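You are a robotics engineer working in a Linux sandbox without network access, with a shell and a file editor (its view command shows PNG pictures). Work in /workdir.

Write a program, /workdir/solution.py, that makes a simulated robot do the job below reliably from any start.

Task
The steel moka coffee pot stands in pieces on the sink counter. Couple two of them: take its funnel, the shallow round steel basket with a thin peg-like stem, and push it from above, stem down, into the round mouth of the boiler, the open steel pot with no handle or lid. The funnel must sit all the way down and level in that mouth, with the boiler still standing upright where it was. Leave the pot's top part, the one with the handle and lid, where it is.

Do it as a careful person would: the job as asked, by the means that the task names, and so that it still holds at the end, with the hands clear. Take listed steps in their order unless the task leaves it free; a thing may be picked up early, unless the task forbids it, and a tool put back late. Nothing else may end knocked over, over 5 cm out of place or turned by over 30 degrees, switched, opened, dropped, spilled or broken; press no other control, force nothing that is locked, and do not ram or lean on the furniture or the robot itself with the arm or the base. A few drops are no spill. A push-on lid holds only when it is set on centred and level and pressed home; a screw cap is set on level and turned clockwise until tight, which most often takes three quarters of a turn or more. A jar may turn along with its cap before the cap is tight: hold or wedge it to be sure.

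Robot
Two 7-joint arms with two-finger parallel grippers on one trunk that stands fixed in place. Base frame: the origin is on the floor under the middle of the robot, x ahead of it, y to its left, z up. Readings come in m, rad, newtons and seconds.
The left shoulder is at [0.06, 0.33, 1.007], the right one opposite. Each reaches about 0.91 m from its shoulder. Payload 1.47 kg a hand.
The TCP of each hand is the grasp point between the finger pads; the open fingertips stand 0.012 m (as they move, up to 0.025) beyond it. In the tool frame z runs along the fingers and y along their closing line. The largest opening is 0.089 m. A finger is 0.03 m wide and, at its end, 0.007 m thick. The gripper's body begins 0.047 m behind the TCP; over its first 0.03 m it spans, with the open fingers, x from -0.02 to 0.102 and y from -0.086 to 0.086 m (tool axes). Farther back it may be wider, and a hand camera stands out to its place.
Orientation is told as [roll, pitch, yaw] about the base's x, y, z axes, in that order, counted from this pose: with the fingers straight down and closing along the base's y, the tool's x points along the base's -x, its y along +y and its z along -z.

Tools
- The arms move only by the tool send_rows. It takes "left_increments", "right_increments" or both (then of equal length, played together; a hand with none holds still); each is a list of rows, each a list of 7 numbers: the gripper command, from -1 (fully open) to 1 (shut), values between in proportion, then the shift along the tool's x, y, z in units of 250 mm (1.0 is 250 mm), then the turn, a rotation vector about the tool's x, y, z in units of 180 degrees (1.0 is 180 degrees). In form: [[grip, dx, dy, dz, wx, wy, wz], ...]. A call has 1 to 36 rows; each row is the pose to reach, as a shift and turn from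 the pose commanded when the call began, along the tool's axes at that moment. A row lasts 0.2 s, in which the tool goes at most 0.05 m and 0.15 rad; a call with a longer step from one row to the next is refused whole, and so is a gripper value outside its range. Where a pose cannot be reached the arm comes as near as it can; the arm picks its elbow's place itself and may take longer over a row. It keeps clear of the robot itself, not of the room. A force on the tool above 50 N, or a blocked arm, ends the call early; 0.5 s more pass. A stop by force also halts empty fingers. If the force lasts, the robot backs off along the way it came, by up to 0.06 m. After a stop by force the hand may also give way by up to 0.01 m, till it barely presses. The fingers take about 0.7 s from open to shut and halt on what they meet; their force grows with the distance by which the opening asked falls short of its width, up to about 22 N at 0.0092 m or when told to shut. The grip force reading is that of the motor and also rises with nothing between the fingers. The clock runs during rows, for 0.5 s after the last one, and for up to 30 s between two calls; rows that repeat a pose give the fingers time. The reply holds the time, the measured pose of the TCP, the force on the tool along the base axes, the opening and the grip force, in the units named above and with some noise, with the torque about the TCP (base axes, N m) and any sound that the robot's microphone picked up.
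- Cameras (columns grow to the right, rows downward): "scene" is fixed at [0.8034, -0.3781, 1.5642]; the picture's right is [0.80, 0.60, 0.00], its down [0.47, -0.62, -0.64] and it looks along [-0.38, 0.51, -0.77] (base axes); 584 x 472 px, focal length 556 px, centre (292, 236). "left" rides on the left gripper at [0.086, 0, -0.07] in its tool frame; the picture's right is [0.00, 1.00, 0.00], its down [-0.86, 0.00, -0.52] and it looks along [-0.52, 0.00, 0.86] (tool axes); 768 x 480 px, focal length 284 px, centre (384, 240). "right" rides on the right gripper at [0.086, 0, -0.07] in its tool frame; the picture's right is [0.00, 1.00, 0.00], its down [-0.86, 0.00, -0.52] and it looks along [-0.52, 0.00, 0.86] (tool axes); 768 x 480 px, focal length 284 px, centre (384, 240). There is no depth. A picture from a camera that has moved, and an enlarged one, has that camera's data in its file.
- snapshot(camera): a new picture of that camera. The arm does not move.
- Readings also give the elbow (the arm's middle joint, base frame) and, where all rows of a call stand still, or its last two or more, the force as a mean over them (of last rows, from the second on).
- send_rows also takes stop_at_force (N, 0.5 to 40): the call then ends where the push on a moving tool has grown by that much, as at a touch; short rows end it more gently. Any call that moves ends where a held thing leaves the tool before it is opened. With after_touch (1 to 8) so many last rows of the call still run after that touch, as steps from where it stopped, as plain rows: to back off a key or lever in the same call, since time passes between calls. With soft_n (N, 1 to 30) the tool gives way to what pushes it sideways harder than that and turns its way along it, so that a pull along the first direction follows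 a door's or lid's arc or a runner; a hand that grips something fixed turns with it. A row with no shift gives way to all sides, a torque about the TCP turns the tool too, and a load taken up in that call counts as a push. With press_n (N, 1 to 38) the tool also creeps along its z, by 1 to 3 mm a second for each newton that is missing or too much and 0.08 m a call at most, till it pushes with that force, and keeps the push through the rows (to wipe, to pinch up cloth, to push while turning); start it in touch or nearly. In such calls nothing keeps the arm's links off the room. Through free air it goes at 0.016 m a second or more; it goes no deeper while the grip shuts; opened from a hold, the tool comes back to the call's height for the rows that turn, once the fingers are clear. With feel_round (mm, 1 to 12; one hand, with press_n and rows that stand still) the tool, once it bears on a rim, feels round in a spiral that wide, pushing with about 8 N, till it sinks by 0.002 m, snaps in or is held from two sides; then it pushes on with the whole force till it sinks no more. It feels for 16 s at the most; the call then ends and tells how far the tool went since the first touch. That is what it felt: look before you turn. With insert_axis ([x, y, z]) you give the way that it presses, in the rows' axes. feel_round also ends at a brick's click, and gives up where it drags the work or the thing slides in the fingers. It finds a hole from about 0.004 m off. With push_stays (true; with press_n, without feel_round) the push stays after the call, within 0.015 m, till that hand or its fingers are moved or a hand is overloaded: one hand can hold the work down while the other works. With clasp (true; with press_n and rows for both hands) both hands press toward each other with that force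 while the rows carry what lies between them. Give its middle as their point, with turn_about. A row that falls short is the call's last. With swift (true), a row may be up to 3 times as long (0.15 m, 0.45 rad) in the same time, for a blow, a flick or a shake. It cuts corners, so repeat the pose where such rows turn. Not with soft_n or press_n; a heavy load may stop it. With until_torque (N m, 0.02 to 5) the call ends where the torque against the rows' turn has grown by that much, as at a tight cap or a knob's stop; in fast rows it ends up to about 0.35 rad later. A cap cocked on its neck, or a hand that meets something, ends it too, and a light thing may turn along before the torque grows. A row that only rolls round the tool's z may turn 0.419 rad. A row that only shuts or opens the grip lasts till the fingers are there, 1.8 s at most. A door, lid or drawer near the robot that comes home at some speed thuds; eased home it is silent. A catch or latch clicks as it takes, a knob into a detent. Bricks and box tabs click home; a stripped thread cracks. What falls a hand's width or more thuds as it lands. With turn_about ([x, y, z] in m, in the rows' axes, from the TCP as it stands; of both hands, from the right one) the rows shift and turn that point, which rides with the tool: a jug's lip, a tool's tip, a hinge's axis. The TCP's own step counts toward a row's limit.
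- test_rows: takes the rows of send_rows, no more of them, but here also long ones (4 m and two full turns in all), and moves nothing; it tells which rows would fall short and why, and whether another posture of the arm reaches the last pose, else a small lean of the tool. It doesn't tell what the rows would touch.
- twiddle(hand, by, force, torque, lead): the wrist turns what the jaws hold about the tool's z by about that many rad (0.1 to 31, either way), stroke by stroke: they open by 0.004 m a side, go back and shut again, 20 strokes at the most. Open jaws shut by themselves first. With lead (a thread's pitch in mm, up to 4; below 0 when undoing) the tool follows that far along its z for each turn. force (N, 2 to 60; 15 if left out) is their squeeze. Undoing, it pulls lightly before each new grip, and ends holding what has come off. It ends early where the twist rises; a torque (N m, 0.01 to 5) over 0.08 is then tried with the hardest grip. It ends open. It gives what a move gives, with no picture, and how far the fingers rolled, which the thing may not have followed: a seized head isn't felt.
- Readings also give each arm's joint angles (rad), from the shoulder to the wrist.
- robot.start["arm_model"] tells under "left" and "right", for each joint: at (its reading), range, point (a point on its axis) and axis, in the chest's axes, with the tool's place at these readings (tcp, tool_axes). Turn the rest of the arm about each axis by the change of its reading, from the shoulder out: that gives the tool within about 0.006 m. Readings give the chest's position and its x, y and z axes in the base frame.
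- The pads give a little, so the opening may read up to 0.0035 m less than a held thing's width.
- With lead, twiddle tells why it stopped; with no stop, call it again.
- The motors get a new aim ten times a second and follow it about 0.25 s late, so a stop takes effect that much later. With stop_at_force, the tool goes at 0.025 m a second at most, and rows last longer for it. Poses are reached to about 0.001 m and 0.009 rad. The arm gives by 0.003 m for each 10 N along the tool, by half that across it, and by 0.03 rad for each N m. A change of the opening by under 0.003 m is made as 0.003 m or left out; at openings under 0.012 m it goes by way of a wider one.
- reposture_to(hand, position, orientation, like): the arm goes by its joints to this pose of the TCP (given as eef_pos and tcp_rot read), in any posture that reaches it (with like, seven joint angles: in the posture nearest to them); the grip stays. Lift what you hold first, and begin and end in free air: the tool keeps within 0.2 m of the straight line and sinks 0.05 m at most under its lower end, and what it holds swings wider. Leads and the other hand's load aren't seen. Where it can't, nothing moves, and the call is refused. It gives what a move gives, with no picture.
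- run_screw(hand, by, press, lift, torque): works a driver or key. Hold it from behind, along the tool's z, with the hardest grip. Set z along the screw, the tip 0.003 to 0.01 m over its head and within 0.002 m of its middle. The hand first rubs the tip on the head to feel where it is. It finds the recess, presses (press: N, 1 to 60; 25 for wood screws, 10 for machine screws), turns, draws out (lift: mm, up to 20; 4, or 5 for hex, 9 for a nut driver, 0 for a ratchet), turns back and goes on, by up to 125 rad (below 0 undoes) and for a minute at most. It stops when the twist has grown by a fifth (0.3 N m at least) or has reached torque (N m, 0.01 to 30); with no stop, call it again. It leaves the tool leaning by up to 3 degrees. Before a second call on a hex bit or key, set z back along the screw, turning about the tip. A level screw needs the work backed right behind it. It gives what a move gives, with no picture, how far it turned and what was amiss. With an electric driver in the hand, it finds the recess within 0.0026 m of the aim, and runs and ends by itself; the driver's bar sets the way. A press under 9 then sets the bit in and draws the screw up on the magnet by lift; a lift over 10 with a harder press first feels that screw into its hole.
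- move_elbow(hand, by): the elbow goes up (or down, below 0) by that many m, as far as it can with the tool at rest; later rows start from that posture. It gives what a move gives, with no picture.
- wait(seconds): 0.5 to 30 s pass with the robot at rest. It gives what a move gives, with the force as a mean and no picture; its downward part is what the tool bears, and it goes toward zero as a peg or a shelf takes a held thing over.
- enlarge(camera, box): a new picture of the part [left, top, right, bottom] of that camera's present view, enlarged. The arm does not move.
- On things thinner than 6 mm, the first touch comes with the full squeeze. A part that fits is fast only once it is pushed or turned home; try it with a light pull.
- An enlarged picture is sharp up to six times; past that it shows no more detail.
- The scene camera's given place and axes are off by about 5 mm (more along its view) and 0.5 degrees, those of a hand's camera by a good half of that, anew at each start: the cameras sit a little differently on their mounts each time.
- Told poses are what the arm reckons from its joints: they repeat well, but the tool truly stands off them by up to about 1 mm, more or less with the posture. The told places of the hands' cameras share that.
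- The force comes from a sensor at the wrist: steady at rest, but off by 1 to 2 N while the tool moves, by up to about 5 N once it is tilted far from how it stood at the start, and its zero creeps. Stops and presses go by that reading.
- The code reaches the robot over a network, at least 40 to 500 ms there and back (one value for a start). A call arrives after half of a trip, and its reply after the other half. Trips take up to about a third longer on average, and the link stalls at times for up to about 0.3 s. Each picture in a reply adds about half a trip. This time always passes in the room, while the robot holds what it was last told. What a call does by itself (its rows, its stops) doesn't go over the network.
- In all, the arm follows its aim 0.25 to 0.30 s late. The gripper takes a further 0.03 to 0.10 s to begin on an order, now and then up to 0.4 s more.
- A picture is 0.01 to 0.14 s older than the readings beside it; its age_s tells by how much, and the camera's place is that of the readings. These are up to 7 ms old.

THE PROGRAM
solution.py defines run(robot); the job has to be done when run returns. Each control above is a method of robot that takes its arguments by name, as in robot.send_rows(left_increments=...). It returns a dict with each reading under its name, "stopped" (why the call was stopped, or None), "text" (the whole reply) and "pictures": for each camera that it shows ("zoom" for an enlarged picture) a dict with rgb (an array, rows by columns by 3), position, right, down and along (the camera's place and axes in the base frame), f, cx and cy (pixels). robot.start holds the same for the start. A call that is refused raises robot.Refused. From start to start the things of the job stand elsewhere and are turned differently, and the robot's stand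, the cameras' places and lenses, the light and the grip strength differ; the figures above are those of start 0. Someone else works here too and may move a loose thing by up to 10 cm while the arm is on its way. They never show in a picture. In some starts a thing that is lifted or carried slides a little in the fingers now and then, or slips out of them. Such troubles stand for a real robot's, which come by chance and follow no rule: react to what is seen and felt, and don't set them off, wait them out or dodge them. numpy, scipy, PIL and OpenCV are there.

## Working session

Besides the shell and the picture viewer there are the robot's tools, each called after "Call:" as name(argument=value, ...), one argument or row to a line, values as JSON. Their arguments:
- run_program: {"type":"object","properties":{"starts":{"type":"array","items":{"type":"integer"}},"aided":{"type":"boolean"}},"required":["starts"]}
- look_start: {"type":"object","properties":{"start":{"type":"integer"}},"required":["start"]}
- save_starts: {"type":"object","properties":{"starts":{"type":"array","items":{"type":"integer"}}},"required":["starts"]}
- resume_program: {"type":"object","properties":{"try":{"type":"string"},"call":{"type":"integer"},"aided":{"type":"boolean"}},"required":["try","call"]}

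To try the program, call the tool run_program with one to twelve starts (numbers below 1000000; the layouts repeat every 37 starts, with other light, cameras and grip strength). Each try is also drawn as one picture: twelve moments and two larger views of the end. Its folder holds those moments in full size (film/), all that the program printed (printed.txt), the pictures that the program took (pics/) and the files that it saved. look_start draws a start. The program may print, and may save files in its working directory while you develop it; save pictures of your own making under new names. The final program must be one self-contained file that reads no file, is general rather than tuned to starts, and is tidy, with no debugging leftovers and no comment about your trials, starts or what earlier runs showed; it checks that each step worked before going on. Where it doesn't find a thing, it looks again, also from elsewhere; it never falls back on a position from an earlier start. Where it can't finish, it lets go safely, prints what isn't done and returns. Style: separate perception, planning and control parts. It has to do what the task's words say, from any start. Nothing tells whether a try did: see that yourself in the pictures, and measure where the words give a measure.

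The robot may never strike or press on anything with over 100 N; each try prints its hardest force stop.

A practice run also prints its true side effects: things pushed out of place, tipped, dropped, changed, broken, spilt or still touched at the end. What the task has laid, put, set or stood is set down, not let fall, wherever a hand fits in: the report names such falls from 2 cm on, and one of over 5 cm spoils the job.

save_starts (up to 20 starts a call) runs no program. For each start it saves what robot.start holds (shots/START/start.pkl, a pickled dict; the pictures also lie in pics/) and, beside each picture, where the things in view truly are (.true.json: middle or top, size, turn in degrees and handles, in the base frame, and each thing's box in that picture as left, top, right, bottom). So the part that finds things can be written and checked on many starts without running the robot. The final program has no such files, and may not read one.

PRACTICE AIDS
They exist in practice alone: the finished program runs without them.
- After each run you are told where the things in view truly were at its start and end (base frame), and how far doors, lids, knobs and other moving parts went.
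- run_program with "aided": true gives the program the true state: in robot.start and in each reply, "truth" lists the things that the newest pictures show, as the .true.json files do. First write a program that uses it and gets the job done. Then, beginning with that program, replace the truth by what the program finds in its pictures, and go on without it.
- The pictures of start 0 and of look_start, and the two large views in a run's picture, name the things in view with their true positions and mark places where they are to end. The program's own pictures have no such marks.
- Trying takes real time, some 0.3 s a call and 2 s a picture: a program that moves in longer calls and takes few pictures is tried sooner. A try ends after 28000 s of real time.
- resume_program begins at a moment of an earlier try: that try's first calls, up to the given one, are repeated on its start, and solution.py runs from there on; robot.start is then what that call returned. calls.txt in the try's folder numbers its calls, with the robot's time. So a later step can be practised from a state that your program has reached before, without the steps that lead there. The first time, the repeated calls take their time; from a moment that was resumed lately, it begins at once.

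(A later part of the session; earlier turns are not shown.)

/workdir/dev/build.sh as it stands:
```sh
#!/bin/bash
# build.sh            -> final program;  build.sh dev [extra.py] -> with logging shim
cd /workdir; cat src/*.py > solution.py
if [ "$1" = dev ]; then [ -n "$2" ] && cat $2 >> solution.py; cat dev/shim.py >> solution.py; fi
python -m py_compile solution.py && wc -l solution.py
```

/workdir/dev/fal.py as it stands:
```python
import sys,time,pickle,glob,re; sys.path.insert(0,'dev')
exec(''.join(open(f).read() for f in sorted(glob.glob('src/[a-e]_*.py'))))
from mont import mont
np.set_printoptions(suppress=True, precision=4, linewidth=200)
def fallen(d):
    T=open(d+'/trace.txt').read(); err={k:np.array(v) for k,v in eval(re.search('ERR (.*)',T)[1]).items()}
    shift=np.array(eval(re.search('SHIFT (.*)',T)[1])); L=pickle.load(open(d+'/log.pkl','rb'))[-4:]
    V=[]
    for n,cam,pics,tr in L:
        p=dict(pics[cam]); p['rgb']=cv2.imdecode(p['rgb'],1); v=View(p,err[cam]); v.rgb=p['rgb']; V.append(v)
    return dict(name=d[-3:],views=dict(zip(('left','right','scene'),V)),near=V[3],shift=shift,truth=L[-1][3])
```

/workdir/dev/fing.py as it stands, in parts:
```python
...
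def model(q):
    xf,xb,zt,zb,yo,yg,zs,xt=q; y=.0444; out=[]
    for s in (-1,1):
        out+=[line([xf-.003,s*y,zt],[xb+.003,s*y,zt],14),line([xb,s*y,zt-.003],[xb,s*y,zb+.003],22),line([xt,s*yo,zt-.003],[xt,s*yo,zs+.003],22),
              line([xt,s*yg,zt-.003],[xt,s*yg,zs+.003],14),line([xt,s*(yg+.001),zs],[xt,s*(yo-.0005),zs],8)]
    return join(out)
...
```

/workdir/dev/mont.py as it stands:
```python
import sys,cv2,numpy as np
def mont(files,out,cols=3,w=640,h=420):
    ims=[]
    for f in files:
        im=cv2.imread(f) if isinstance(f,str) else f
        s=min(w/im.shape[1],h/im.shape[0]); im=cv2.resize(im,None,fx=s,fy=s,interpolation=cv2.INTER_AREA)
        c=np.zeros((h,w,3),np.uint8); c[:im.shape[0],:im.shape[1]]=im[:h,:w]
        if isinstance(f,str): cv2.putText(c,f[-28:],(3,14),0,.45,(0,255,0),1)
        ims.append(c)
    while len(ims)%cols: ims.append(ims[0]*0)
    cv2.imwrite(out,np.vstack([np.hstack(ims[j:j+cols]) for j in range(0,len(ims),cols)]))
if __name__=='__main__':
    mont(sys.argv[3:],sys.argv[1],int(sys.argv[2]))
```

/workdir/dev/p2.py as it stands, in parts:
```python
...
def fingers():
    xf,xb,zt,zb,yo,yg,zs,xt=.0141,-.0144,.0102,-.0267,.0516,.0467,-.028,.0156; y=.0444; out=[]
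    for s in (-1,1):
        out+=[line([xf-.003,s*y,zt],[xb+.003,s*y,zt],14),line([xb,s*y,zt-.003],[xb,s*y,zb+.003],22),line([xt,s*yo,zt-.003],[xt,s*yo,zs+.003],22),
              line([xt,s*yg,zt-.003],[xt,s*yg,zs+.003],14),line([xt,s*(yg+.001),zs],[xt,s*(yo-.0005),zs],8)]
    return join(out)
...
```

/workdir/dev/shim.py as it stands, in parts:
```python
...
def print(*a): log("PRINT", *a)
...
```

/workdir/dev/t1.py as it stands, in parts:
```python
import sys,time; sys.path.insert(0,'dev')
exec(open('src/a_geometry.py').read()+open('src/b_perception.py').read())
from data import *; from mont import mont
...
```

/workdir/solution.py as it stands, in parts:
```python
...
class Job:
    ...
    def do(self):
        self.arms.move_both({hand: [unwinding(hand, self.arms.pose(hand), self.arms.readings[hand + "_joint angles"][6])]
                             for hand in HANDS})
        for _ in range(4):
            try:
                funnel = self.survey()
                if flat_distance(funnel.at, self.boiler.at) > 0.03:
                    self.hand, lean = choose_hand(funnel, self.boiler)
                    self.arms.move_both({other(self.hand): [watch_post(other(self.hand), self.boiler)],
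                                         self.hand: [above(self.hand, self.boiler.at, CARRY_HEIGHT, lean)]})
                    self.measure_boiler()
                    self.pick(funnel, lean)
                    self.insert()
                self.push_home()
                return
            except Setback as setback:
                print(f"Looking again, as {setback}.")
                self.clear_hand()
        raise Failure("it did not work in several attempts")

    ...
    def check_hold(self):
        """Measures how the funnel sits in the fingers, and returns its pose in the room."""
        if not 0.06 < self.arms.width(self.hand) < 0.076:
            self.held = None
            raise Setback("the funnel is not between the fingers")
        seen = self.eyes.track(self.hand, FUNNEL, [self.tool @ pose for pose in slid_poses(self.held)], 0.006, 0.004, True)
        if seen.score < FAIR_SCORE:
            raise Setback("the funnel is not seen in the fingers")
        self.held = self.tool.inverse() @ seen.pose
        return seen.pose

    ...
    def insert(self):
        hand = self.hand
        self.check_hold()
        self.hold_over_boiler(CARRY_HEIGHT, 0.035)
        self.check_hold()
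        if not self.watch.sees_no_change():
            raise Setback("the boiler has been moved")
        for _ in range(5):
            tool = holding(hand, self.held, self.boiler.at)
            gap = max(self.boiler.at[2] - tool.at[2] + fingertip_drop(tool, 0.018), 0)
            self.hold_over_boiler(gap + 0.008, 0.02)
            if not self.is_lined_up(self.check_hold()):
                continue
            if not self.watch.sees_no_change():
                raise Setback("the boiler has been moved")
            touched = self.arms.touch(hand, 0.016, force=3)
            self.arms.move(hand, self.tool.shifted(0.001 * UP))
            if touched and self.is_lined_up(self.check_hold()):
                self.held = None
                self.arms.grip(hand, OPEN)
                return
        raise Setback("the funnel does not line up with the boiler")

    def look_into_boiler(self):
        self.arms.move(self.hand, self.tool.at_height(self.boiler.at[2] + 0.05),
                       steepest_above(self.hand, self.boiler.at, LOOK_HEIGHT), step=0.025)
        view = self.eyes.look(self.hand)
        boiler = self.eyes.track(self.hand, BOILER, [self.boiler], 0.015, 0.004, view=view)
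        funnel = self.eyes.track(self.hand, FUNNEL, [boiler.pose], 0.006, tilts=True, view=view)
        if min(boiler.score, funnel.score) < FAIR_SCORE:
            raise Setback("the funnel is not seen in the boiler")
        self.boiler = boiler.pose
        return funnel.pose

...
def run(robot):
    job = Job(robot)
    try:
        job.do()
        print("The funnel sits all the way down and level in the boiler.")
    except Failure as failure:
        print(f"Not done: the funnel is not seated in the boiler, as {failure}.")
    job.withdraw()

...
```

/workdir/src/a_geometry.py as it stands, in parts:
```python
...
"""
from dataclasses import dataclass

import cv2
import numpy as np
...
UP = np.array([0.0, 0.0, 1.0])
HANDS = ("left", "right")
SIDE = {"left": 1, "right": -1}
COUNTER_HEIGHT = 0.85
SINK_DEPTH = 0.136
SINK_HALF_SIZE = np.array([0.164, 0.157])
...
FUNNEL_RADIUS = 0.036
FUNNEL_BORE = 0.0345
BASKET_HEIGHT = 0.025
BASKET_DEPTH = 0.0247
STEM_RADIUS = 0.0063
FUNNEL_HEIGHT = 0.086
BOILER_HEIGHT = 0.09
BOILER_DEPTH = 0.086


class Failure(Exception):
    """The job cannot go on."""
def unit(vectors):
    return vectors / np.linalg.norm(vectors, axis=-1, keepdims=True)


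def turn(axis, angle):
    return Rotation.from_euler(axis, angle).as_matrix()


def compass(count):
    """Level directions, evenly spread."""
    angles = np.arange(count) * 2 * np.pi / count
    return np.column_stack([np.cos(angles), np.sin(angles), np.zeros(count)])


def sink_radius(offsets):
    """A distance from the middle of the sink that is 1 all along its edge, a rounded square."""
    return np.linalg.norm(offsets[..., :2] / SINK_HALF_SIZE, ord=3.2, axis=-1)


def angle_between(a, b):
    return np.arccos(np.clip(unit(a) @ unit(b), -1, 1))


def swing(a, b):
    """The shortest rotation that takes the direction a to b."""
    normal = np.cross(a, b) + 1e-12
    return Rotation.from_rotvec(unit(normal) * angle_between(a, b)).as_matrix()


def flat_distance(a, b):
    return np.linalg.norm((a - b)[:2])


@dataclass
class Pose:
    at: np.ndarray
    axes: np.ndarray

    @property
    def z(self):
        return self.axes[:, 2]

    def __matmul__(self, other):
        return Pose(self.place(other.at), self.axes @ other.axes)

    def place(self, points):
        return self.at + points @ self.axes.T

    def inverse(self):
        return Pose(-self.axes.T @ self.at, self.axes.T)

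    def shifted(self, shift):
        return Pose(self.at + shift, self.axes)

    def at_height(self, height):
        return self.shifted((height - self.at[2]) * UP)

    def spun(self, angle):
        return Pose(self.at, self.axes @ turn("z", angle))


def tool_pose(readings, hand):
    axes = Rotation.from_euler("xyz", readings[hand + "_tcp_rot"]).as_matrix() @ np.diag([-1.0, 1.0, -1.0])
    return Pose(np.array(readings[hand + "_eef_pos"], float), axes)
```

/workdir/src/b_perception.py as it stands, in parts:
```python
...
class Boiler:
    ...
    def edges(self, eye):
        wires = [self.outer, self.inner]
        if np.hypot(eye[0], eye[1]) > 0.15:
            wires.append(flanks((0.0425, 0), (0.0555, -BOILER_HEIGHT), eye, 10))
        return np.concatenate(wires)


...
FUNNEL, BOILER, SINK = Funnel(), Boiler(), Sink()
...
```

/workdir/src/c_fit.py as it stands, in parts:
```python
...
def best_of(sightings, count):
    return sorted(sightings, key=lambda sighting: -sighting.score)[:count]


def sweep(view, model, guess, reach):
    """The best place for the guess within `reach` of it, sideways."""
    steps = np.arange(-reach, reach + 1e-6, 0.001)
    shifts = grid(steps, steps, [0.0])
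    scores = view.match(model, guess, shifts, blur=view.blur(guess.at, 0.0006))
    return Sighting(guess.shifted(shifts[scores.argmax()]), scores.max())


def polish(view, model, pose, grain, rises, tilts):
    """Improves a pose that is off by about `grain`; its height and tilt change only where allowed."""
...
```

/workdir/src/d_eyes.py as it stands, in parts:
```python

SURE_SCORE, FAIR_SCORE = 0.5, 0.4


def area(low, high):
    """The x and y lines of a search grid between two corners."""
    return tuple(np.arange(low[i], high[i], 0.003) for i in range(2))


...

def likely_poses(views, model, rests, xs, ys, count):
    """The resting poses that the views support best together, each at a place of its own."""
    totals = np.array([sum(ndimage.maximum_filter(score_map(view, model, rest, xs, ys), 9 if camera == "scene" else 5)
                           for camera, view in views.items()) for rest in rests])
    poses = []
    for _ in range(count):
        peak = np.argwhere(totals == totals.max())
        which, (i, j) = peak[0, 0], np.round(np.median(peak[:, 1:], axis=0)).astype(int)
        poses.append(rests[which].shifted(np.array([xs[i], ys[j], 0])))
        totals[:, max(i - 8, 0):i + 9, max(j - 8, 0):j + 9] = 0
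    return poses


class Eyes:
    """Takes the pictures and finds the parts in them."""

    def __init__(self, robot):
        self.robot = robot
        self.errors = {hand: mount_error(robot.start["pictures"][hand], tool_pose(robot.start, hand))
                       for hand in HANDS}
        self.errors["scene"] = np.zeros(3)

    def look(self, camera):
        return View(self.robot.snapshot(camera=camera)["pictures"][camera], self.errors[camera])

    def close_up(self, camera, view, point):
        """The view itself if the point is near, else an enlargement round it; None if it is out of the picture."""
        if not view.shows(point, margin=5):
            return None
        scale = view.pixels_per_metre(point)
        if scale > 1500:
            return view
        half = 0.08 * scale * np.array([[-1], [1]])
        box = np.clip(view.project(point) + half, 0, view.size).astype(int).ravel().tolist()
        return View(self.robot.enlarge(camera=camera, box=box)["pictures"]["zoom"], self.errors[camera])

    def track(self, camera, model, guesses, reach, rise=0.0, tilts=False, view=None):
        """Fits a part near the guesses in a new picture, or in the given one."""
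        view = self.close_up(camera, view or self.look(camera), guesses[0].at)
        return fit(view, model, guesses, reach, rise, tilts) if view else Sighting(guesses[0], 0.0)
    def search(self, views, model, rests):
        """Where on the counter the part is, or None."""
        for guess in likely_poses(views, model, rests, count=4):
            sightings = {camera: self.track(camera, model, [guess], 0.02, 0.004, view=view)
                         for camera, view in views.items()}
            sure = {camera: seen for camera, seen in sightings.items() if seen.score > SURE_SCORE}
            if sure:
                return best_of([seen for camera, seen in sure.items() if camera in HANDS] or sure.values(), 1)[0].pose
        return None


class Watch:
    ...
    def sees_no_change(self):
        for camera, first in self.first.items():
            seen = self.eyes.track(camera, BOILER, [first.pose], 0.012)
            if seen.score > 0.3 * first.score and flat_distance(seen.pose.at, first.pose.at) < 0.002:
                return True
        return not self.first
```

View /workdir/out/a.jpg

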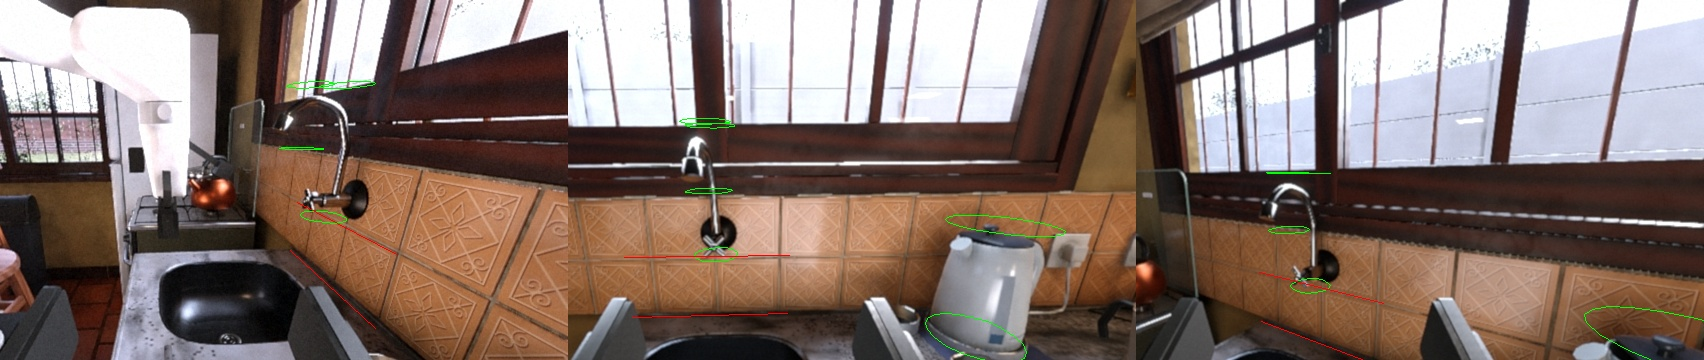

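```bash
cd /workdir && cp -r src dev/src_v1 && python - <<'E'
p='src/a_geometry.py'; s=open(p).read()
s=s.replace('''BOILER_HEIGHT = 0.09
BOILER_DEPTH = 0.086
''','''FUNNEL_OUTLINE = np.array([[side * radius, 0, -depth] for side in (-1, 1) for radius, depth in (
    (FUNNEL_RADIUS, 0), (FUNNEL_RADIUS, BASKET_HEIGHT), (STEM_RADIUS, 0.065), (STEM_RADIUS, FUNNEL_HEIGHT))])
LYING_TILT = np.radians(65)
BOILER_RADIUS = 0.0555
BOILER_HEIGHT = 0.09
''')
s=s.replace('''def turn(axis, angle):
    return Rotation.from_euler(axis, angle).as_matrix()
''','''def turn(axis, angle):
    return Rotation.from_euler(axis, angle).as_matrix()


def tipped(heading, tilt):
    """Axes whose z leans by `tilt` towards the heading and whose y stays level."""
    return turn("z", heading) @ turn("y", tilt)


def circle(count):
    return np.arange(count) * 2 * np.pi / count
''')
s=s.replace('''    angles = np.arange(count) * 2 * np.pi / count
    return np.column_stack([np.cos(angles), np.sin(angles), np.zeros(count)])
''','''    return np.column_stack([np.cos(circle(count)), np.sin(circle(count)), np.zeros(count)])
''')
s=s.replace('''    return np.linalg.norm((a - b)[:2])
''','''    return np.linalg.norm((a - b)[:2])


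def bearing(origin, point):
    return np.arctan2(point[1] - origin[1], point[0] - origin[0])
''')
s=s.replace('''    def __matmul__''','''    @property
    def tilt(self):
        return angle_between(self.z, UP)

    def __matmul__''')
s=s.replace('''        return Pose(self.at, self.axes @ turn("z", angle))
''','''        return Pose(self.at, self.axes @ turn("z", angle))

    def angle_to(self, other):
        return np.arccos(np.clip((np.sum(self.axes * other.axes) - 1) / 2, -1, 1))


def resting_funnel(place, heading, tilt):
    """The funnel with its rim over a place and its lowest point level with that place."""
    axes = tipped(heading, tilt)
    return Pose(place - np.min(FUNNEL_OUTLINE @ turn("y", tilt)[2]) * UP, axes)
''')
open(p,'w').write(s)
p='src/b_perception.py'; s=open(p).read()
s=s.replace("(0.0555, -BOILER_HEIGHT)","(BOILER_RADIUS, -BOILER_HEIGHT)")
open(p,'w').write(s)

p='src/d_eyes.py'; s=open(p).read()
s=s.replace('''SURE_SCORE, FAIR_SCORE = 0.5, 0.4


def area(low, high):
    """The x and y lines of a search grid between two corners."""
    return tuple(np.arange(low[i], high[i], 0.003) for i in range(2))
''','''SURE_SCORE, FAIR_SCORE = 0.5, 0.4
WORKSPACE = ((0.2, -0.6), (1.1, 0.7))
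UPRIGHT_FUNNEL = [resting_funnel(COUNTER_HEIGHT * UP, 0, 0)]
UPRIGHT_BOILER = [Pose((COUNTER_HEIGHT + BOILER_HEIGHT) * UP, turn("z", share * BOILER.period))
                  for share in np.arange(3) / 3]
''')
s=s.replace('''def likely_poses(views, model, rests, xs, ys, count):
    """The resting poses that the views support best together, each at a place of its own."""
''','''def likely_poses(views, model, rests, corners, count):
    """The resting poses between two corners that the views support best together, each at a place of its own."""
    xs, ys = (np.arange(corners[0][i], corners[1][i], 0.003) for i in range(2))
''')
s=s.replace('''class Eyes:''','''def find_sink(views):
    """The middle of the sink at the height of the counter, or None."""
    guess = likely_poses(views, SINK, [Pose(COUNTER_HEIGHT * UP, np.eye(3))], WORKSPACE, count=1)[0]
    seen = best_of([sweep(view, SINK, guess, 0.012) for view in views.values()], 1)[0]
    return seen.pose.at if seen.score > SURE_SCORE else None


def likely_fallen_funnels(camera, view, corners, count):
    """Poses in which the funnel may have come to rest on the level area between two corners."""
    ways = [(0, 0), (0, np.pi)] + [(heading, LYING_TILT) for heading in circle(36)]
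    poses = [pose for way in ways
             for pose in likely_poses({camera: view}, FUNNEL, [resting_funnel(corners[0][2] * UP, *way)], corners, 3)]
    for grain, kept in ((0.002, 50), (0.001, 25), (0.0006, 25)):
        poses = [seen.pose for seen in best_of([polish(view, FUNNEL, pose, grain, True, True) for pose in poses], kept)]
    distinct = []
    for pose in poses:
        if all(flat_distance(pose.at, other.at) > 0.01 or angle_between(pose.z, other.z) > 0.3 for other in distinct):
            distinct.append(pose)
    return distinct[:count]


class Eyes:''')
s=s.replace("likely_poses(views, model, rests, count=4)","likely_poses(views, model, rests, WORKSPACE, count=4)")
s=s.replace('''        return None


class Watch''','''        return None

    def search_fallen(self, camera, corners):
        """The funnel, standing or lying, on the level area between two corners, or None."""
        view = self.look(camera)
        seen = best_of([self.track(camera, FUNNEL, [guess], 0.006, 0.004, True, view)
                        for guess in likely_fallen_funnels(camera, view, corners, count=5)], 1)[0]
        return seen.pose if seen.score > SURE_SCORE else None


class Watch''')
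open(p,'w').write(s)
E
cat > src/e_planning.py <<'E'


# ----------------------------------------------------------------------------------------------------
# Planning: hand poses from part poses
# ----------------------------------------------------------------------------------------------------

SHOULDERS = {hand: np.array([0.06, 0.33 * SIDE[hand], 1.007]) for hand in HANDS}
CARRY_HEIGHT = 0.12
BEST_LEAN, MOST_LEAN = np.radians(35), np.radians(66)

# Places of the left hand as (x, y, z, heading, lean); the right hand takes their mirror image.
LOOKOUTS = [(0.42, 0.25, 1.18, -0.3, 0.87), (0.5, 0.38, 1.2, -0.5, 0.7), (0.36, 0.17, 1.22, 0.3, 0.7)]

# The open hand as balls (x, y, z, radius) in the tool's frame: fingertips, fingers, links, camera, palm and wrist.
HAND_BALLS = np.array([(x, y, 0.015, 0.006) for x in (-0.011, 0.011) for y in (-0.048, 0.048)]
                      + [(0, y, -0.03, 0.022) for y in (-0.052, 0.052)]
                      + [(0, y, -0.064, 0.028) for y in (-0.066, 0.066)]
                      + [(0.086, 0, -0.066, 0.036), (0, 0, -0.095, 0.054), (0, 0, -0.16, 0.056), (0, 0, -0.25, 0.07)])


def tool_axes(heading, lean):
    """The fingers point down, leaning towards the heading, with the camera on that side."""
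    return tipped(heading, -lean) @ np.diag([1.0, -1.0, -1.0])


def lookout(hand, place):
    x, y, z, heading, lean = place
    return Pose(np.array([x, SIDE[hand] * y, z]), tool_axes(SIDE[hand] * heading, lean))


def way_to_lookout(hand, tool, wrist_angle, place):
    """A path that rolls the wrist through the middle of its range, not against its stops."""
    end = lookout(hand, place)
    return [tool.shifted((end.at - tool.at) / 2).spun(SIDE[hand] * wrist_angle / 2), end]


def watch_post(hand, boiler):
    """Where the free hand is out of the way and has the boiler in view."""
    at = np.array([0.36, SIDE[hand] * 0.5, 1.2])
    return Pose(at, tool_axes(np.clip(bearing(at, boiler.at), -0.8, 0.8), 0.95))


def spare_reach(hand, tool):
    """How much farther the arm could stretch at this pose."""
    wrist = tool.at - 0.247 * tool.z - SHOULDERS[hand]
    along = wrist @ tool.z
    return 0.649 - np.hypot(along, np.linalg.norm(wrist - along * tool.z) - 0.076)


def above(hand, point, height):
    """The tool over a point with its camera looking down, or leaning as much farther as its reach asks for."""
    heading = bearing(SHOULDERS[hand], point)
    tools = [Pose(point + height * UP, tool_axes(heading, lean)) for lean in np.arange(BEST_LEAN, 1.3, 0.05)]
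    return next((tool for tool in tools if spare_reach(hand, tool) > 0.02), tools[-1])


def lifted(tool):
    """The pose over this one from which the hand can travel with the funnel."""
    height = np.clip(tool.at[2] + CARRY_HEIGHT, COUNTER_HEIGHT + 0.15, COUNTER_HEIGHT + BOILER_HEIGHT + CARRY_HEIGHT)
    return tool.at_height(max(height, tool.at[2]))


def holding(held, funnel):
    """The tool's pose that brings the held funnel to the given pose, with the jaws closing along that pose's y."""
    ahead = unit(np.cross(held.z, [0.0, 1.0, 0.0]))
    axes = funnel.axes @ np.array([ahead, np.cross(held.z, ahead), held.z])
    return Pose(funnel.at - axes @ held.at, axes)


def following(tool, expected, seen):
    """The tool's pose that is to the funnel as seen what `tool` is to the funnel as expected."""
    rotation = swing(expected.z, seen.z)
    return Pose(seen.at + rotation @ (tool.at - expected.at), rotation @ tool.axes)


def fingertip_drop(tool, length):
    """How far the lowest corner of the fingers, `length` beyond the grasp point, lies below that point."""
    return length * -tool.z[2] + 0.015 * abs(tool.axes[2, 0])


def slid_poses(held):
    """Where the funnel may be in the fingers after a slide along its axis or a swing between the pads."""
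    return [Pose(turn("y", angle) @ (held.at - slide * held.z), turn("y", angle) @ held.axes)
            for slide in (0, 0.01, 0.02) for angle in (0, -0.15, 0.15)]


class Room:
    """The free space over the counter and in the sink. Lengths are counted from the middle of the sink's edge."""

    WALL = 0.245
    SINK_ROUNDING = 0.075
    # Upright cylinders (x, y, radius, bottom, top) round the tap, its spout and the kettle's corner.
    KEEP_OUT = [(0.195, 0.017, 0.045, 0.17, 0.41), (0.115, 0.025, 0.05, 0.32, 0.41), (0.14, -0.52, 0.085, 0, 0.24)]
    FREE_SPOTS = np.array([(-0.07, -0.29, 0), (0, -0.29, 0), (0.06, -0.29, 0), (-0.07, -0.46, 0)])

    def __init__(self, sink, boiler):
        self.sink, self.boiler = sink, boiler

    def gaps(self, points):
        """How far each point is from the nearest obstacle."""
        x, y, z = (points - self.sink).T
        inset = (1 - sink_radius(points - self.sink)) * SINK_HALF_SIZE.mean()
        bowl = self.SINK_ROUNDING - np.hypot(np.maximum(self.SINK_ROUNDING - inset, 0),
                                             np.maximum(self.SINK_ROUNDING - SINK_DEPTH - z, 0))
        gaps = [np.where(z > 0, np.hypot(z, np.maximum(inset, 0)), bowl), self.WALL - x]
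        boiler = (*(self.boiler.at - self.sink)[:2], BOILER_RADIUS, 0, BOILER_HEIGHT)
        for middle_x, middle_y, radius, bottom, top in self.KEEP_OUT + [boiler]:
            gaps.append(np.max([np.hypot(x - middle_x, y - middle_y) - radius, bottom - z, z - top], axis=0))
        return np.min(gaps, axis=0)

    def allows(self, hand, *path):
        """Whether the hand can pass through these poses, by the length of its arm and without touching anything."""
        return (all(spare_reach(hand, tool) > 0.015 for tool in path)
                and all(np.all(self.gaps(tool.place(HAND_BALLS[:, :3])) > HAND_BALLS[:, 3])
                        for tool in chain(path, steps_along(path, 0.03))))

    def free_spot(self):
        """A place on the counter where the funnel can lie, clear of the boiler."""
        return max(self.sink + self.FREE_SPOTS, key=lambda spot: min(flat_distance(spot, self.boiler.at), 0.16))

    def landing_areas(self):
        """Where a fallen funnel may lie, as (a point to look down from, two corners): the counter, and the sink."""
        return [(self.sink + (-0.09, -0.3, 0.26), self.sink + [(-0.24, -0.75, 0), (self.WALL, 0.22, 0)]),
                (self.sink + (-0.13, 0, 0.15), self.sink - SINK_DEPTH * UP + [(-0.14, -0.14, 0), (0.14, 0.14, 0)])]


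@dataclass
class Grasp:
    """A way to hold the funnel: its pose in the tool's frame, and the width between the jaws."""
    held: Pose
    width: float
    suits_boiler: bool
    cost: float


def all_grasps():
    """Grasps across the basket or the stem, from any side. Only those at the rim leave it free to enter the boiler."""
    basket, stem = 2 * FUNNEL_BORE, 2 * STEM_RADIUS
    for depth, shortfall, width in ((-0.001, 0, basket), (0.012, 0, basket), (0.026, 0, basket), (0.058, 0.01, stem)):
        for lean in np.radians(np.arange(-175, 181, 5)):
            axes = tool_axes(0, lean)
            held = Pose(-depth * UP - shortfall * axes[:, 2], axes).inverse()
            x, _, z = held.place(FUNNEL_OUTLINE).T
            meets_palm = np.any((z < -0.042) & (x > -0.025))
            if depth < 0 and 0.4 < lean < MOST_LEAN:
                yield Grasp(held, width, True, abs(lean - BEST_LEAN))
            elif depth > 0 and not meets_palm:
                yield Grasp(held, width, False, 10 + 5 * depth)


def ways_in(room, hand, held):
    """Poses of the funnel in the boiler's mouth, for each side from which the hand can bring it there."""
    for offset in (0, -0.5, 0.5, -1, 1):
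        seat = Pose(room.boiler.at, turn("z", bearing(SHOULDERS[hand], room.boiler.at) + SIDE[hand] * offset))
        if room.allows(hand, *(holding(held, seat.shifted(height * UP)) for height in (0.035, CARRY_HEIGHT))):
            yield seat


def ways_down(room, hand, held):
    """Paths that lay the held funnel on the counter, if possible with its mouth to the arm, as is best for a new grasp."""
    spot = room.free_spot()
    homeward = bearing(spot, SHOULDERS[hand])
    for offset in (0, -0.5, 0.5, -1, 1, -1.5, 1.5, -2, 2, -2.5, 2.5, np.pi):
        for tilt in LYING_TILT + np.array([0, 0.35, 0.7]):
            for spin in (0, np.pi):
                tool = holding(held, resting_funnel(spot, homeward + offset, tilt).spun(spin))
                if room.allows(hand, tool, lifted(tool)):
                    yield [above(hand, spot, 0.2), lifted(tool), tool]


@dataclass
class Plan:
    """A hand takes the funnel at the pose `pick`, to bring it to `seat` or else to lay it down for a better grasp."""
    hand: str
    grasp: Grasp
    pick: Pose
    seat: Pose | None
    path: list


def ranked_picks(room, funnel):
    """All (hand, grasp, pose of the tool) that come at the funnel from above, the most promising first."""
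    level = Pose(funnel.at, tipped(bearing(np.zeros(3), funnel.z), funnel.tilt))
    sides = [level.spun(angle) for angle in circle(24)]
    picks = []
    for hand in HANDS:
        easy = above(hand, funnel.at, 0)
        spare = min(spare_reach(hand, above(hand, point, CARRY_HEIGHT)) for point in (funnel.at, room.boiler.at))
        distance = max(flat_distance(SHOULDERS[hand], point) for point in (funnel.at, room.boiler.at))
        for grasp in all_grasps():
            for tool in (side @ grasp.held.inverse() for side in sides):
                slant = abs(tool.axes[2, 1])
                if -tool.z[2] > np.cos(MOST_LEAN) and slant < 0.45:
                    cost = grasp.cost + 2 * slant + 0.4 * tool.angle_to(easy) + 2 * distance
                    picks.append((cost, hand, grasp, tool))
    return [pick[1:] for pick in sorted(picks, key=lambda pick: pick[0])]


def plans(room, funnel, failed_picks):
    """The ways to move the funnel on, the best first, leaving out grasps like those that have failed."""
    for hand, grasp, pick in ranked_picks(room, funnel):
        if any(flat_distance(pick.at, failed.at) < 0.02 and pick.angle_to(failed) < 0.3 for failed in failed_picks):
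            continue
        there = [above(hand, room.boiler.at, CARRY_HEIGHT), lifted(pick), pick, lifted(pick)]
        if not room.allows(hand, *there[2:]) or not room.allows(hand, *there[:2]):
            continue
        if grasp.suits_boiler:
            ends = ((seat, [holding(grasp.held, seat.shifted(height * UP)) for height in (CARRY_HEIGHT, 0.02)])
                    for seat in ways_in(room, hand, grasp.held))
        else:
            ends = ((None, path) for path in ways_down(room, hand, grasp.held))
        for seat, onward in islice(ends, 3):
            if room.allows(hand, there[-1], *onward[:-1]):
                yield Plan(hand, grasp, pick, seat, there + onward)
E
python - <<'E'
p='/workdir/src/e_planning.py'; s=open(p).read()
s=s.replace('''        spare = min(spare_reach(hand, above(hand, point, CARRY_HEIGHT)) for point in (funnel.at, room.boiler.at))
''','')
open(p,'w').write(s)
p='/workdir/src/a_geometry.py'; s=open(p).read()
s=s.replace("from dataclasses import dataclass\n","from dataclasses import dataclass\nfrom itertools import chain, islice\n")
s=s.replace('''def resting_funnel''','''def steps_along(path, step):
    """Poses from the first of a path through the others, at most `step` and a small turn apart."""
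    for start, end in zip(path, path[1:]):
        shift, rotation = end.at - start.at, Rotation.from_matrix(start.axes.T @ end.axes).as_rotvec()
        count = max(1, int(np.ceil(max(np.linalg.norm(shift) / step, np.linalg.norm(rotation) / 0.13))))
        for share in np.arange(1, count + 1) / count:
            yield Pose(start.at + share * shift, start.axes @ Rotation.from_rotvec(share * rotation).as_matrix())


def resting_funnel''')
open(p,'w').write(s)
E
cat > src/f_control.py <<'E'


# ----------------------------------------------------------------------------------------------------
# Control: rows for the arms
# ----------------------------------------------------------------------------------------------------

OPEN, SHUT = -1.0, 1.0
MOST_ROWS = 36


class Setback(Exception):
    """A step did not work; the job may go on after a new look."""


class Arms:
    """Moves the hands and keeps their newest readings."""

    def __init__(self, robot):
        self.robot = robot
        self.readings = dict(robot.start)
        self.grips = dict.fromkeys(HANDS, OPEN)

    def pose(self, hand):
        return tool_pose(self.readings, hand)

    def width(self, hand):
        return self.readings[hand + "_gripper_width"]

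    def wrist_angle(self, hand):
        return self.readings[hand + "_joint angles"][6]

    def holds_something(self, hand):
        return self.grips[hand] == SHUT and self.width(hand) > 0.005

    def rows(self, tracks, first=0):
        """One call's rows for lists of poses, from the given row on; a hand stays where its list ends."""
        numbers = range(first, min(first + MOST_ROWS, max(map(len, tracks.values()))))
        rows = {}
        for hand, track in tracks.items():
            steps = [self.pose(hand).inverse() @ track[min(number, len(track) - 1)] for number in numbers]
            rows[hand + "_increments"] = [[self.grips[hand], *(step.at / 0.25).tolist(),
                                           *(Rotation.from_matrix(step.axes).as_rotvec() / np.pi).tolist()]
                                          for step in steps]
        return rows

    def can_follow(self, paths):
        return "fall short" not in self.robot.test_rows(**self.rows(paths))["text"]

    def send(self, paths, step=0.04, **options):
        """Leads each hand through its list of poses. Returns why the move was stopped, or None."""
        tracks = {hand: list(steps_along([self.pose(hand), *path], step)) for hand, path in paths.items()}
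        for first in range(0, max(map(len, tracks.values())), MOST_ROWS):
            self.readings.update(self.robot.send_rows(**self.rows(tracks, first), **options))
            if self.readings["stopped"]:
                break
        return self.readings["stopped"]

    def move_both(self, paths, step=0.04):
        stopped = self.send(paths, step)
        if stopped:
            raise Setback(f"a move was stopped: {stopped}")
        for hand, path in paths.items():
            self.check_arrival(hand, path[-1])

    def check_arrival(self, hand, aim):
        if np.linalg.norm(self.pose(hand).at - aim.at) > 0.008 or self.pose(hand).angle_to(aim) > 0.1:
            raise Setback(f"the {hand} hand fell short of its aim")

    def move(self, hand, *path, step=0.04):
        self.move_both({hand: path}, step)

    def creep(self, hand, *path):
        """Moves slowly, and stops at anything in the way. Tells whether the way was free."""
        return not self.send({hand: path}, 0.005, stop_at_force=4)

    def touch(self, hand, depth, force):
        """Lowers the hand by `depth` at most, until it pushes with `force`. Tells whether it was stopped."""
        return bool(self.send({hand: [self.pose(hand).shifted(-depth * UP)]}, 0.002, stop_at_force=force))

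    def grip(self, hand, command):
        self.grips[hand] = command
        self.send({hand: [self.pose(hand)]})
E
cat > src/g_job.py <<'E'


# ----------------------------------------------------------------------------------------------------
# The job
# ----------------------------------------------------------------------------------------------------

MOST_ATTEMPTS = 8
LEVEL_TILT = np.radians(5)
SHUT_FINGERTIP = np.array([-0.015, 0, 0.0245])


def other(hand):
    return HANDS[1 - HANDS.index(hand)]


class Job:
    def __init__(self, robot):
        self.arms, self.eyes = Arms(robot), Eyes(robot)
        self.hand = HANDS[0]
        self.room = self.held = None
        self.failed_picks = []

    @property
    def tool(self):
        return self.arms.pose(self.hand)

    def do(self):
        for _ in range(MOST_ATTEMPTS):
            try:
                if self.attempt():
                    return
            except Setback as setback:
                print(f"Looking again, as {setback}.")
            self.let_go()
        raise Failure("several attempts did not get it there")

    def attempt(self):
        """Seats the funnel, unless it lies so that it must first be laid down another way. Tells whether it is seated."""
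        funnel = self.survey()
        if flat_distance(funnel.at, self.room.boiler.at) > 0.02:
            plan = self.choose_plan(funnel)
            watch = self.measure_boiler()
            self.pick(funnel, plan)
            if plan.seat is None:
                return False
            self.insert(plan.seat.axes, watch)
        self.push_home()
        return True

    def survey(self):
        """Finds the boiler and the sink, and returns the funnel's pose."""
        for place, aside in zip(LOOKOUTS, ((0, 0, 0), (0.02, 0.08, 0), (-0.02, -0.08, 0))):
            self.arms.move_both(self.ways_to_lookout(place))
            views = {camera: self.eyes.look(camera) for camera in (*HANDS, "scene")}
            sink, boiler = find_sink(views), self.eyes.search(views, BOILER, UPRIGHT_BOILER)
            self.room = Room(sink, boiler) if boiler and sink is not None else None
            funnel = self.room and (self.eyes.search(views, FUNNEL, UPRIGHT_FUNNEL) or self.find_fallen(aside))
            if funnel:
                return funnel
        raise Failure(f"the {'funnel' if self.room else 'sink' if boiler else 'boiler'} was not found")

    def ways_to_lookout(self, place):
        return {hand: way_to_lookout(hand, self.arms.pose(hand), self.arms.wrist_angle(hand), place) for hand in HANDS}

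    def find_fallen(self, aside):
        for point, corners in self.room.landing_areas():
            self.arms.move_both({"left": [above("left", point + aside, 0)],
                                 "right": [watch_post("right", self.room.boiler)]})
            funnel = self.eyes.search_fallen("left", corners)
            if funnel:
                return funnel
        return None

    def choose_plan(self, funnel):
        for plan in islice(plans(self.room, funnel, self.failed_picks), 150):
            free = other(plan.hand)
            if self.arms.can_follow({plan.hand: plan.path, free: [watch_post(free, self.room.boiler)]}):
                self.hand = plan.hand
                return plan
        raise Failure("no hand can take it where it is")

    def see(self, model, guess, tilts=False):
        seen = self.eyes.track(self.hand, model, [guess], 0.02, 0.008, tilts)
        if seen.score < FAIR_SCORE:
            raise Setback(f"the {model.name} is not where it was expected")
        return seen.pose

    def measure_boiler(self):
        """Looks at the boiler from above, and returns a watch on its place."""
        hand, free = self.hand, other(self.hand)
        self.arms.move_both({hand: [above(hand, self.room.boiler.at, CARRY_HEIGHT)],
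                             free: [watch_post(free, self.room.boiler)]})
        self.room.boiler = self.see(BOILER, self.room.boiler)
        return Watch(self.eyes, (free, "scene"), self.room.boiler)

    def pick(self, funnel, plan):
        hand, aim = self.hand, plan.pick
        self.arms.move(hand, lifted(aim))
        try:
            self.descend(aim.shifted(CARRY_HEIGHT * UP))
            for height in (0.05, 0):
                seen = self.see(FUNNEL, funnel, tilts=funnel.tilt > 0)
                funnel, aim = seen, following(aim, funnel, seen)
                self.descend(aim.shifted(height * UP))
            self.held = self.tool.inverse() @ funnel
            self.arms.grip(hand, SHUT)
            self.check_width(plan.grasp.width)
        except Setback:
            self.failed_picks.append(plan.pick)
            self.arms.grip(hand, OPEN)
            raise
        self.arms.move(hand, lifted(self.tool), step=0.025)
        self.check_width(plan.grasp.width)

    def descend(self, aim):
        self.arms.creep(self.hand, aim.at_height(self.tool.at[2]), aim)
        self.arms.check_arrival(self.hand, aim)

    def check_width(self, width):
        if abs(self.arms.width(self.hand) - width) > 0.007:
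            raise Setback("the funnel is not between the fingers")

    def check_hold(self):
        """Measures how the funnel sits in the fingers, and returns its pose in the room."""
        self.check_width(2 * FUNNEL_BORE)
        guesses = [self.tool @ pose for pose in slid_poses(self.held)]
        seen = self.eyes.track(self.hand, FUNNEL, guesses, 0.006, 0.004, True)
        if seen.score < FAIR_SCORE:
            raise Setback("the funnel is not seen in the fingers")
        self.held = self.tool.inverse() @ seen.pose
        return seen.pose

    def is_lined_up(self):
        funnel, boiler = self.check_hold(), self.room.boiler
        foot = funnel.at - FUNNEL_HEIGHT * funnel.z
        return flat_distance(funnel.at, boiler.at) < 0.0018 and flat_distance(foot, boiler.at) < 0.0028

    def insert(self, axes, watch):
        """Lowers the funnel into the boiler until the fingers meet the boiler's rim, and lets go of it there."""
        hand, seat = self.hand, Pose(self.room.boiler.at, axes)
        self.check_hold()
        self.arms.move(hand, holding(self.held, seat.shifted(CARRY_HEIGHT * UP)), step=0.035)
        self.check_hold()
        if not watch.sees_no_change():
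            raise Setback("the boiler has been moved")
        for _ in range(6):
            aim = holding(self.held, seat)
            aim = aim.at_height(max(seat.at[2] + fingertip_drop(aim, 0.018), aim.at[2]) + 0.008)
            if not self.arms.creep(hand, aim.at_height(self.tool.at[2]), aim):
                self.arms.move(hand, self.tool.shifted(0.01 * UP))
                self.check_hold()
            elif self.is_lined_up() and self.arms.touch(hand, 0.016, force=3):
                self.arms.move(hand, self.tool.shifted(0.001 * UP))
                if self.is_lined_up():
                    self.arms.grip(hand, OPEN)
                    return
        raise Setback("the funnel does not go into the boiler")

    def look_into_boiler(self):
        """Rises over the boiler, and returns the pose of the funnel in it."""
        boiler = self.room.boiler
        self.arms.move(self.hand, self.tool.at_height(max(self.tool.at[2], boiler.at[2] + 0.05)),
                       above(self.hand, boiler.at, 0.075), step=0.025)
        view = self.eyes.look(self.hand)
        boiler = self.eyes.track(self.hand, BOILER, [boiler], 0.015, 0.004, view=view)
        funnel = self.eyes.track(self.hand, FUNNEL, [boiler.pose], 0.006, tilts=True, view=view)
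        if min(boiler.score, funnel.score) < FAIR_SCORE:
            raise Setback("the funnel is not seen in the boiler")
        self.room.boiler = boiler.pose
        return funnel.pose

    def press(self, funnel):
        """Pushes on the floor of the basket with shut fingers. Tells whether that floor is all the way down."""
        hand = self.hand
        self.arms.grip(hand, SHUT)
        aim = above(hand, funnel.at, 0)
        aim = aim.shifted(-aim.axes @ SHUT_FINGERTIP)
        self.arms.move(hand, aim.shifted(0.02 * UP), step=0.012)
        touched = self.arms.touch(hand, 0.055, force=6)
        depth = funnel.at[2] - self.tool.place(SHUT_FINGERTIP)[2]
        self.arms.move(hand, aim.shifted(0.04 * UP), step=0.02)
        self.arms.grip(hand, OPEN)
        return touched and depth > BASKET_DEPTH - 0.005

    def push_home(self):
        funnel = self.look_into_boiler()
        for _ in range(3):
            is_down = self.press(funnel)
            funnel = self.look_into_boiler()
            if is_down and funnel.tilt < LEVEL_TILT:
                return
        raise Failure("it stays " + ("tilted" if is_down else "high") + " in the boiler's mouth when pushed")

    def carry_to_free_spot(self):
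        hand = self.hand
        self.arms.move(hand, lifted(self.tool), step=0.025)
        views = {camera: self.eyes.look(camera) for camera in (other(hand), "scene")}
        self.room.boiler = self.eyes.search(views, BOILER, UPRIGHT_BOILER) or self.room.boiler
        for path in islice(ways_down(self.room, hand, self.held), 20):
            if self.arms.can_follow({hand: path}):
                self.arms.move(hand, *path[:-1], step=0.035)
                self.descend(path[-1].shifted(0.025 * UP))
                return

    def let_go(self):
        """Lays down what the hand still holds, and raises the open hand."""
        hand = self.hand
        if self.arms.holds_something(hand):
            try:
                self.carry_to_free_spot()
            except Setback as setback:
                print(f"The free spot was not reached, as {setback}.")
        if self.arms.holds_something(hand):
            self.arms.touch(hand, self.tool.at[2] - COUNTER_HEIGHT + SINK_DEPTH, force=3)
            self.arms.grip(hand, OPEN)
        self.arms.send({hand: [lifted(self.tool)]}, step=0.02)
        self.arms.grip(hand, OPEN)

    def withdraw(self):
        self.arms.send(self.ways_to_lookout(LOOKOUTS[0]))


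def run(robot):
    job = Job(robot)
    try:
        job.do()
        print("The funnel sits all the way down and level in the boiler.")
    except (Failure, robot.Refused) as failure:
        print(f"Not done: the funnel is not seated in the boiler, as {failure}.")
        job.let_go()
    job.withdraw()
E
cat > dev/t9.py <<'E'
exec(open('dev/fal.py').read())
rng=np.random.default_rng(int(sys.argv[1])); mode=sys.argv[2]
from collections import Counter; cnt=Counter()
for k in range(int(sys.argv[3])):
    sh=np.array([rng.choice([-.15,-.1,0,.05,.1,.1,.15,.15]),rng.uniform(-.05,.15),0]); sink=sh+[.643,.343,.85]
    b=Pose(sh+[rng.uniform(.56,.61),rng.uniform(-.26,.01),.94],np.eye(3))
    while True:
        if 'sink' in mode: p=sink+[*rng.uniform(-.08,.08,2),-.136]
        else: p=sh+[rng.uniform(.52,.8 if sh[0]<.11 else .76),rng.uniform(-.03,.13),.85]
        if flat_distance(p,b.at)>.125: break
    h=rng.uniform(-np.pi,np.pi); f=resting_funnel(p,h,{'u':0,'l':LYING_TILT,'d':np.pi}[mode[0]]); t=time.time()
    P=next(plans(Room(sink,b),f,[]),None)
    kind='none' if not P else 'direct' if P.seat else 'stem' if P.grasp.width<.02 else 'basket'; cnt[kind]+=1
    if len(sys.argv)>4 or not P: print(sh[0],(p-sh)[:2].round(2),int(np.degrees(h)),kind,*( [P.hand,'alpha',int(np.degrees(np.arctan2(P.grasp.held.z[0],-P.grasp.held.z[2]))),'head',int(np.degrees(np.arctan2(P.pick.axes[0,1],-P.pick.axes[1,1]))),'lean',int(np.degrees(np.arcsin(P.pick.axes[2,0])))] if P else []),f'{time.time()-t:.1f}s')
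print(mode,cnt)
E
dev/build.sh dev; python dev/t9.py 0 u 10 v; python dev/t9.py 0 l 14 v
```

```text
1050 solution.py
0.15 [0.72 0.12] 38 direct left alpha 59 head -15 lean 59 0.1s
0.1 [ 0.75 -0.03] 128 direct left alpha 45 head -15 lean 45 0.1s
0.1 [0.7  0.07] -41 direct left alpha 35 head -15 lean 35 0.1s
-0.15 [0.7  0.08] -39 direct left alpha 35 head -15 lean 35 0.1s
0.15 [0.64 0.11] 156 direct left alpha 35 head -15 lean 35 0.1s
-0.1 [0.69 0.02] -39 direct left alpha 35 head -30 lean 35 0.1s
0.0 [0.75 0.1 ] -93 direct left alpha 35 head -15 lean 35 0.1s
0.15 [0.56 0.04] 106 direct left alpha 35 head -15 lean 35 0.1s
0.1 [0.55 0.06] -72 direct right alpha 35 head 29 lean 35 0.1s
-0.1 [0.7  0.12] -21 direct left alpha 35 head -15 lean 35 0.1s
u Counter({'direct': 10})
0.15 [0.72 0.12] 38 stem right alpha 130 head 38 lean 64 0.1s
0.1 [ 0.75 -0.03] 128 basket left alpha -9 head -51 lean 55 0.1s
0.1 [0.7  0.07] -41 basket left alpha 100 head -41 lean 35 0.1s
-0.15 [0.7  0.08] -39 direct left alpha 35 head -39 lean -30 0.1s
0.15 [0.64 0.11] 156 direct left alpha 35 head 156 lean -30 0.1s
-0.1 [0.69 0.02] -39 basket left alpha 100 head -39 lean 35 0.1s
0.0 [0.75 0.1 ] -93 basket left alpha 89 head -87 lean 24 0.1s
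0.15 [0.56 0.04] 106 direct left alpha 35 head 106 lean -30 0.1s
0.1 [0.55 0.06] -72 direct right alpha 35 head -72 lean -30 0.1s
-0.1 [0.7  0.12] -21 direct left alpha 45 head -21 lean -19 0.1s
0.05 [0.8  0.12] -14 basket left alpha 100 head -14 lean 34 0.1s
0.15 [0.71 0.04] 84 none 0.2s
0.1 [0.78 0.12] -174 direct left alpha 25 head -174 lean -40 0.1s
0.1 [0.56 0.13] 140 direct left alpha 35 head 140 lean -30 0.1s
l Counter({'direct': 7, 'basket': 5, 'stem': 1, 'none': 1})
```

```bash
cd /workdir && (python dev/t9.py 1 l 150; python dev/t9.py 1 d 60 | tail -8; python dev/t9.py 1 u 60 | tail -8) > out/1.txt & cd /workdir; (python dev/t9.py 1 lsink 100; python dev/t9.py 1 dsink 40 | tail -8;  python dev/t9.py 1 usink 40 | tail -8) > out/2.txt; wait; cat out/1.txt out/2.txt
```

```text
0.15 [ 0.7  -0.01] 115 none 0.2s
0.15 [0.71 0.  ] -150 none 0.2s
0.15 [0.71 0.12] -125 none 0.2s
0.15 [ 0.72 -0.01] 84 none 0.2s
0.1 [ 0.77 -0.03] -70 none 0.2s
0.15 [0.66 0.01] -84 none 0.3s
0.15 [0.62 0.08] -123 none 0.3s
0.15 [0.73 0.04] -150 none 0.2s
0.15 [0.71 0.12] 61 none 0.2s
0.1 [0.79 0.07] 160 none 0.2s
0.1 [0.78 0.05] -70 none 0.2s
0.15 [0.7  0.02] -49 none 0.3s
0.15 [0.75 0.09] 75 none 0.2s
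0.15 [ 0.71 -0.03] -120 none 0.2s
0.1 [0.69 0.05] -31 none 0.3s
0.15 [0.67 0.13] 83 none 0.2s
0.1 [0.79 0.01] -121 none 0.2s
0.15 [ 0.7 -0. ] -108 none 0.3s
0.15 [0.75 0.03] -89 none 0.2s
0.15 [0.75 0.1 ] -77 none 0.2s
0.1 [ 0.76 -0.01] 130 none 0.2s
0.1 [ 0.79 -0.02] -66 none 0.2s
0.0 [ 0.73 -0.02] -130 none 0.3s
0.1 [0.69 0.1 ] -110 none 0.2s
0.15 [0.75 0.12] -127 none 0.2s
0.15 [0.76 0.11] 179 none 0.2s
0.15 [0.68 0.12] -95 none 0.2s
0.15 [0.76 0.03] 138 none 0.2s
l Counter({'direct': 80, 'basket': 40, 'none': 28, 'stem': 2})
0.15 [ 0.7  -0.01] 115 none 0.6s
0.1 [ 0.77 -0.03] -70 none 0.7s
d Counter({'basket': 47, 'stem': 11, 'none': 2})
0.1 [ 0.77 -0.03] -70 none 0.8s
u Counter({'direct': 59, 'none': 1})
0.15 [0.72 0.42] 80 none 0.2s
0.15 [0.7 0.4] 135 none 0.2s
0.15 [0.69 0.3 ] 119 none 0.2s
0.15 [0.62 0.31] 68 none 0.3s
0.15 [0.61 0.38] -20 none 0.4s
0.0 [0.71 0.27] -137 none 0.3s
0.15 [0.69 0.27] -120 none 0.3s
0.15 [0.63 0.26] -103 none 0.2s
0.15 [0.66 0.39] -101 none 0.2s
lsink Counter({'direct': 58, 'basket': 32, 'none': 9, 'stem': 1})
0.15 [0.62 0.31] 68 none 0.8s
dsink Counter({'stem': 39, 'none': 1})
0.15 [0.62 0.31] 68 none 1.1s
usink Counter({'direct': 38, 'none': 1, 'basket': 1})
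```

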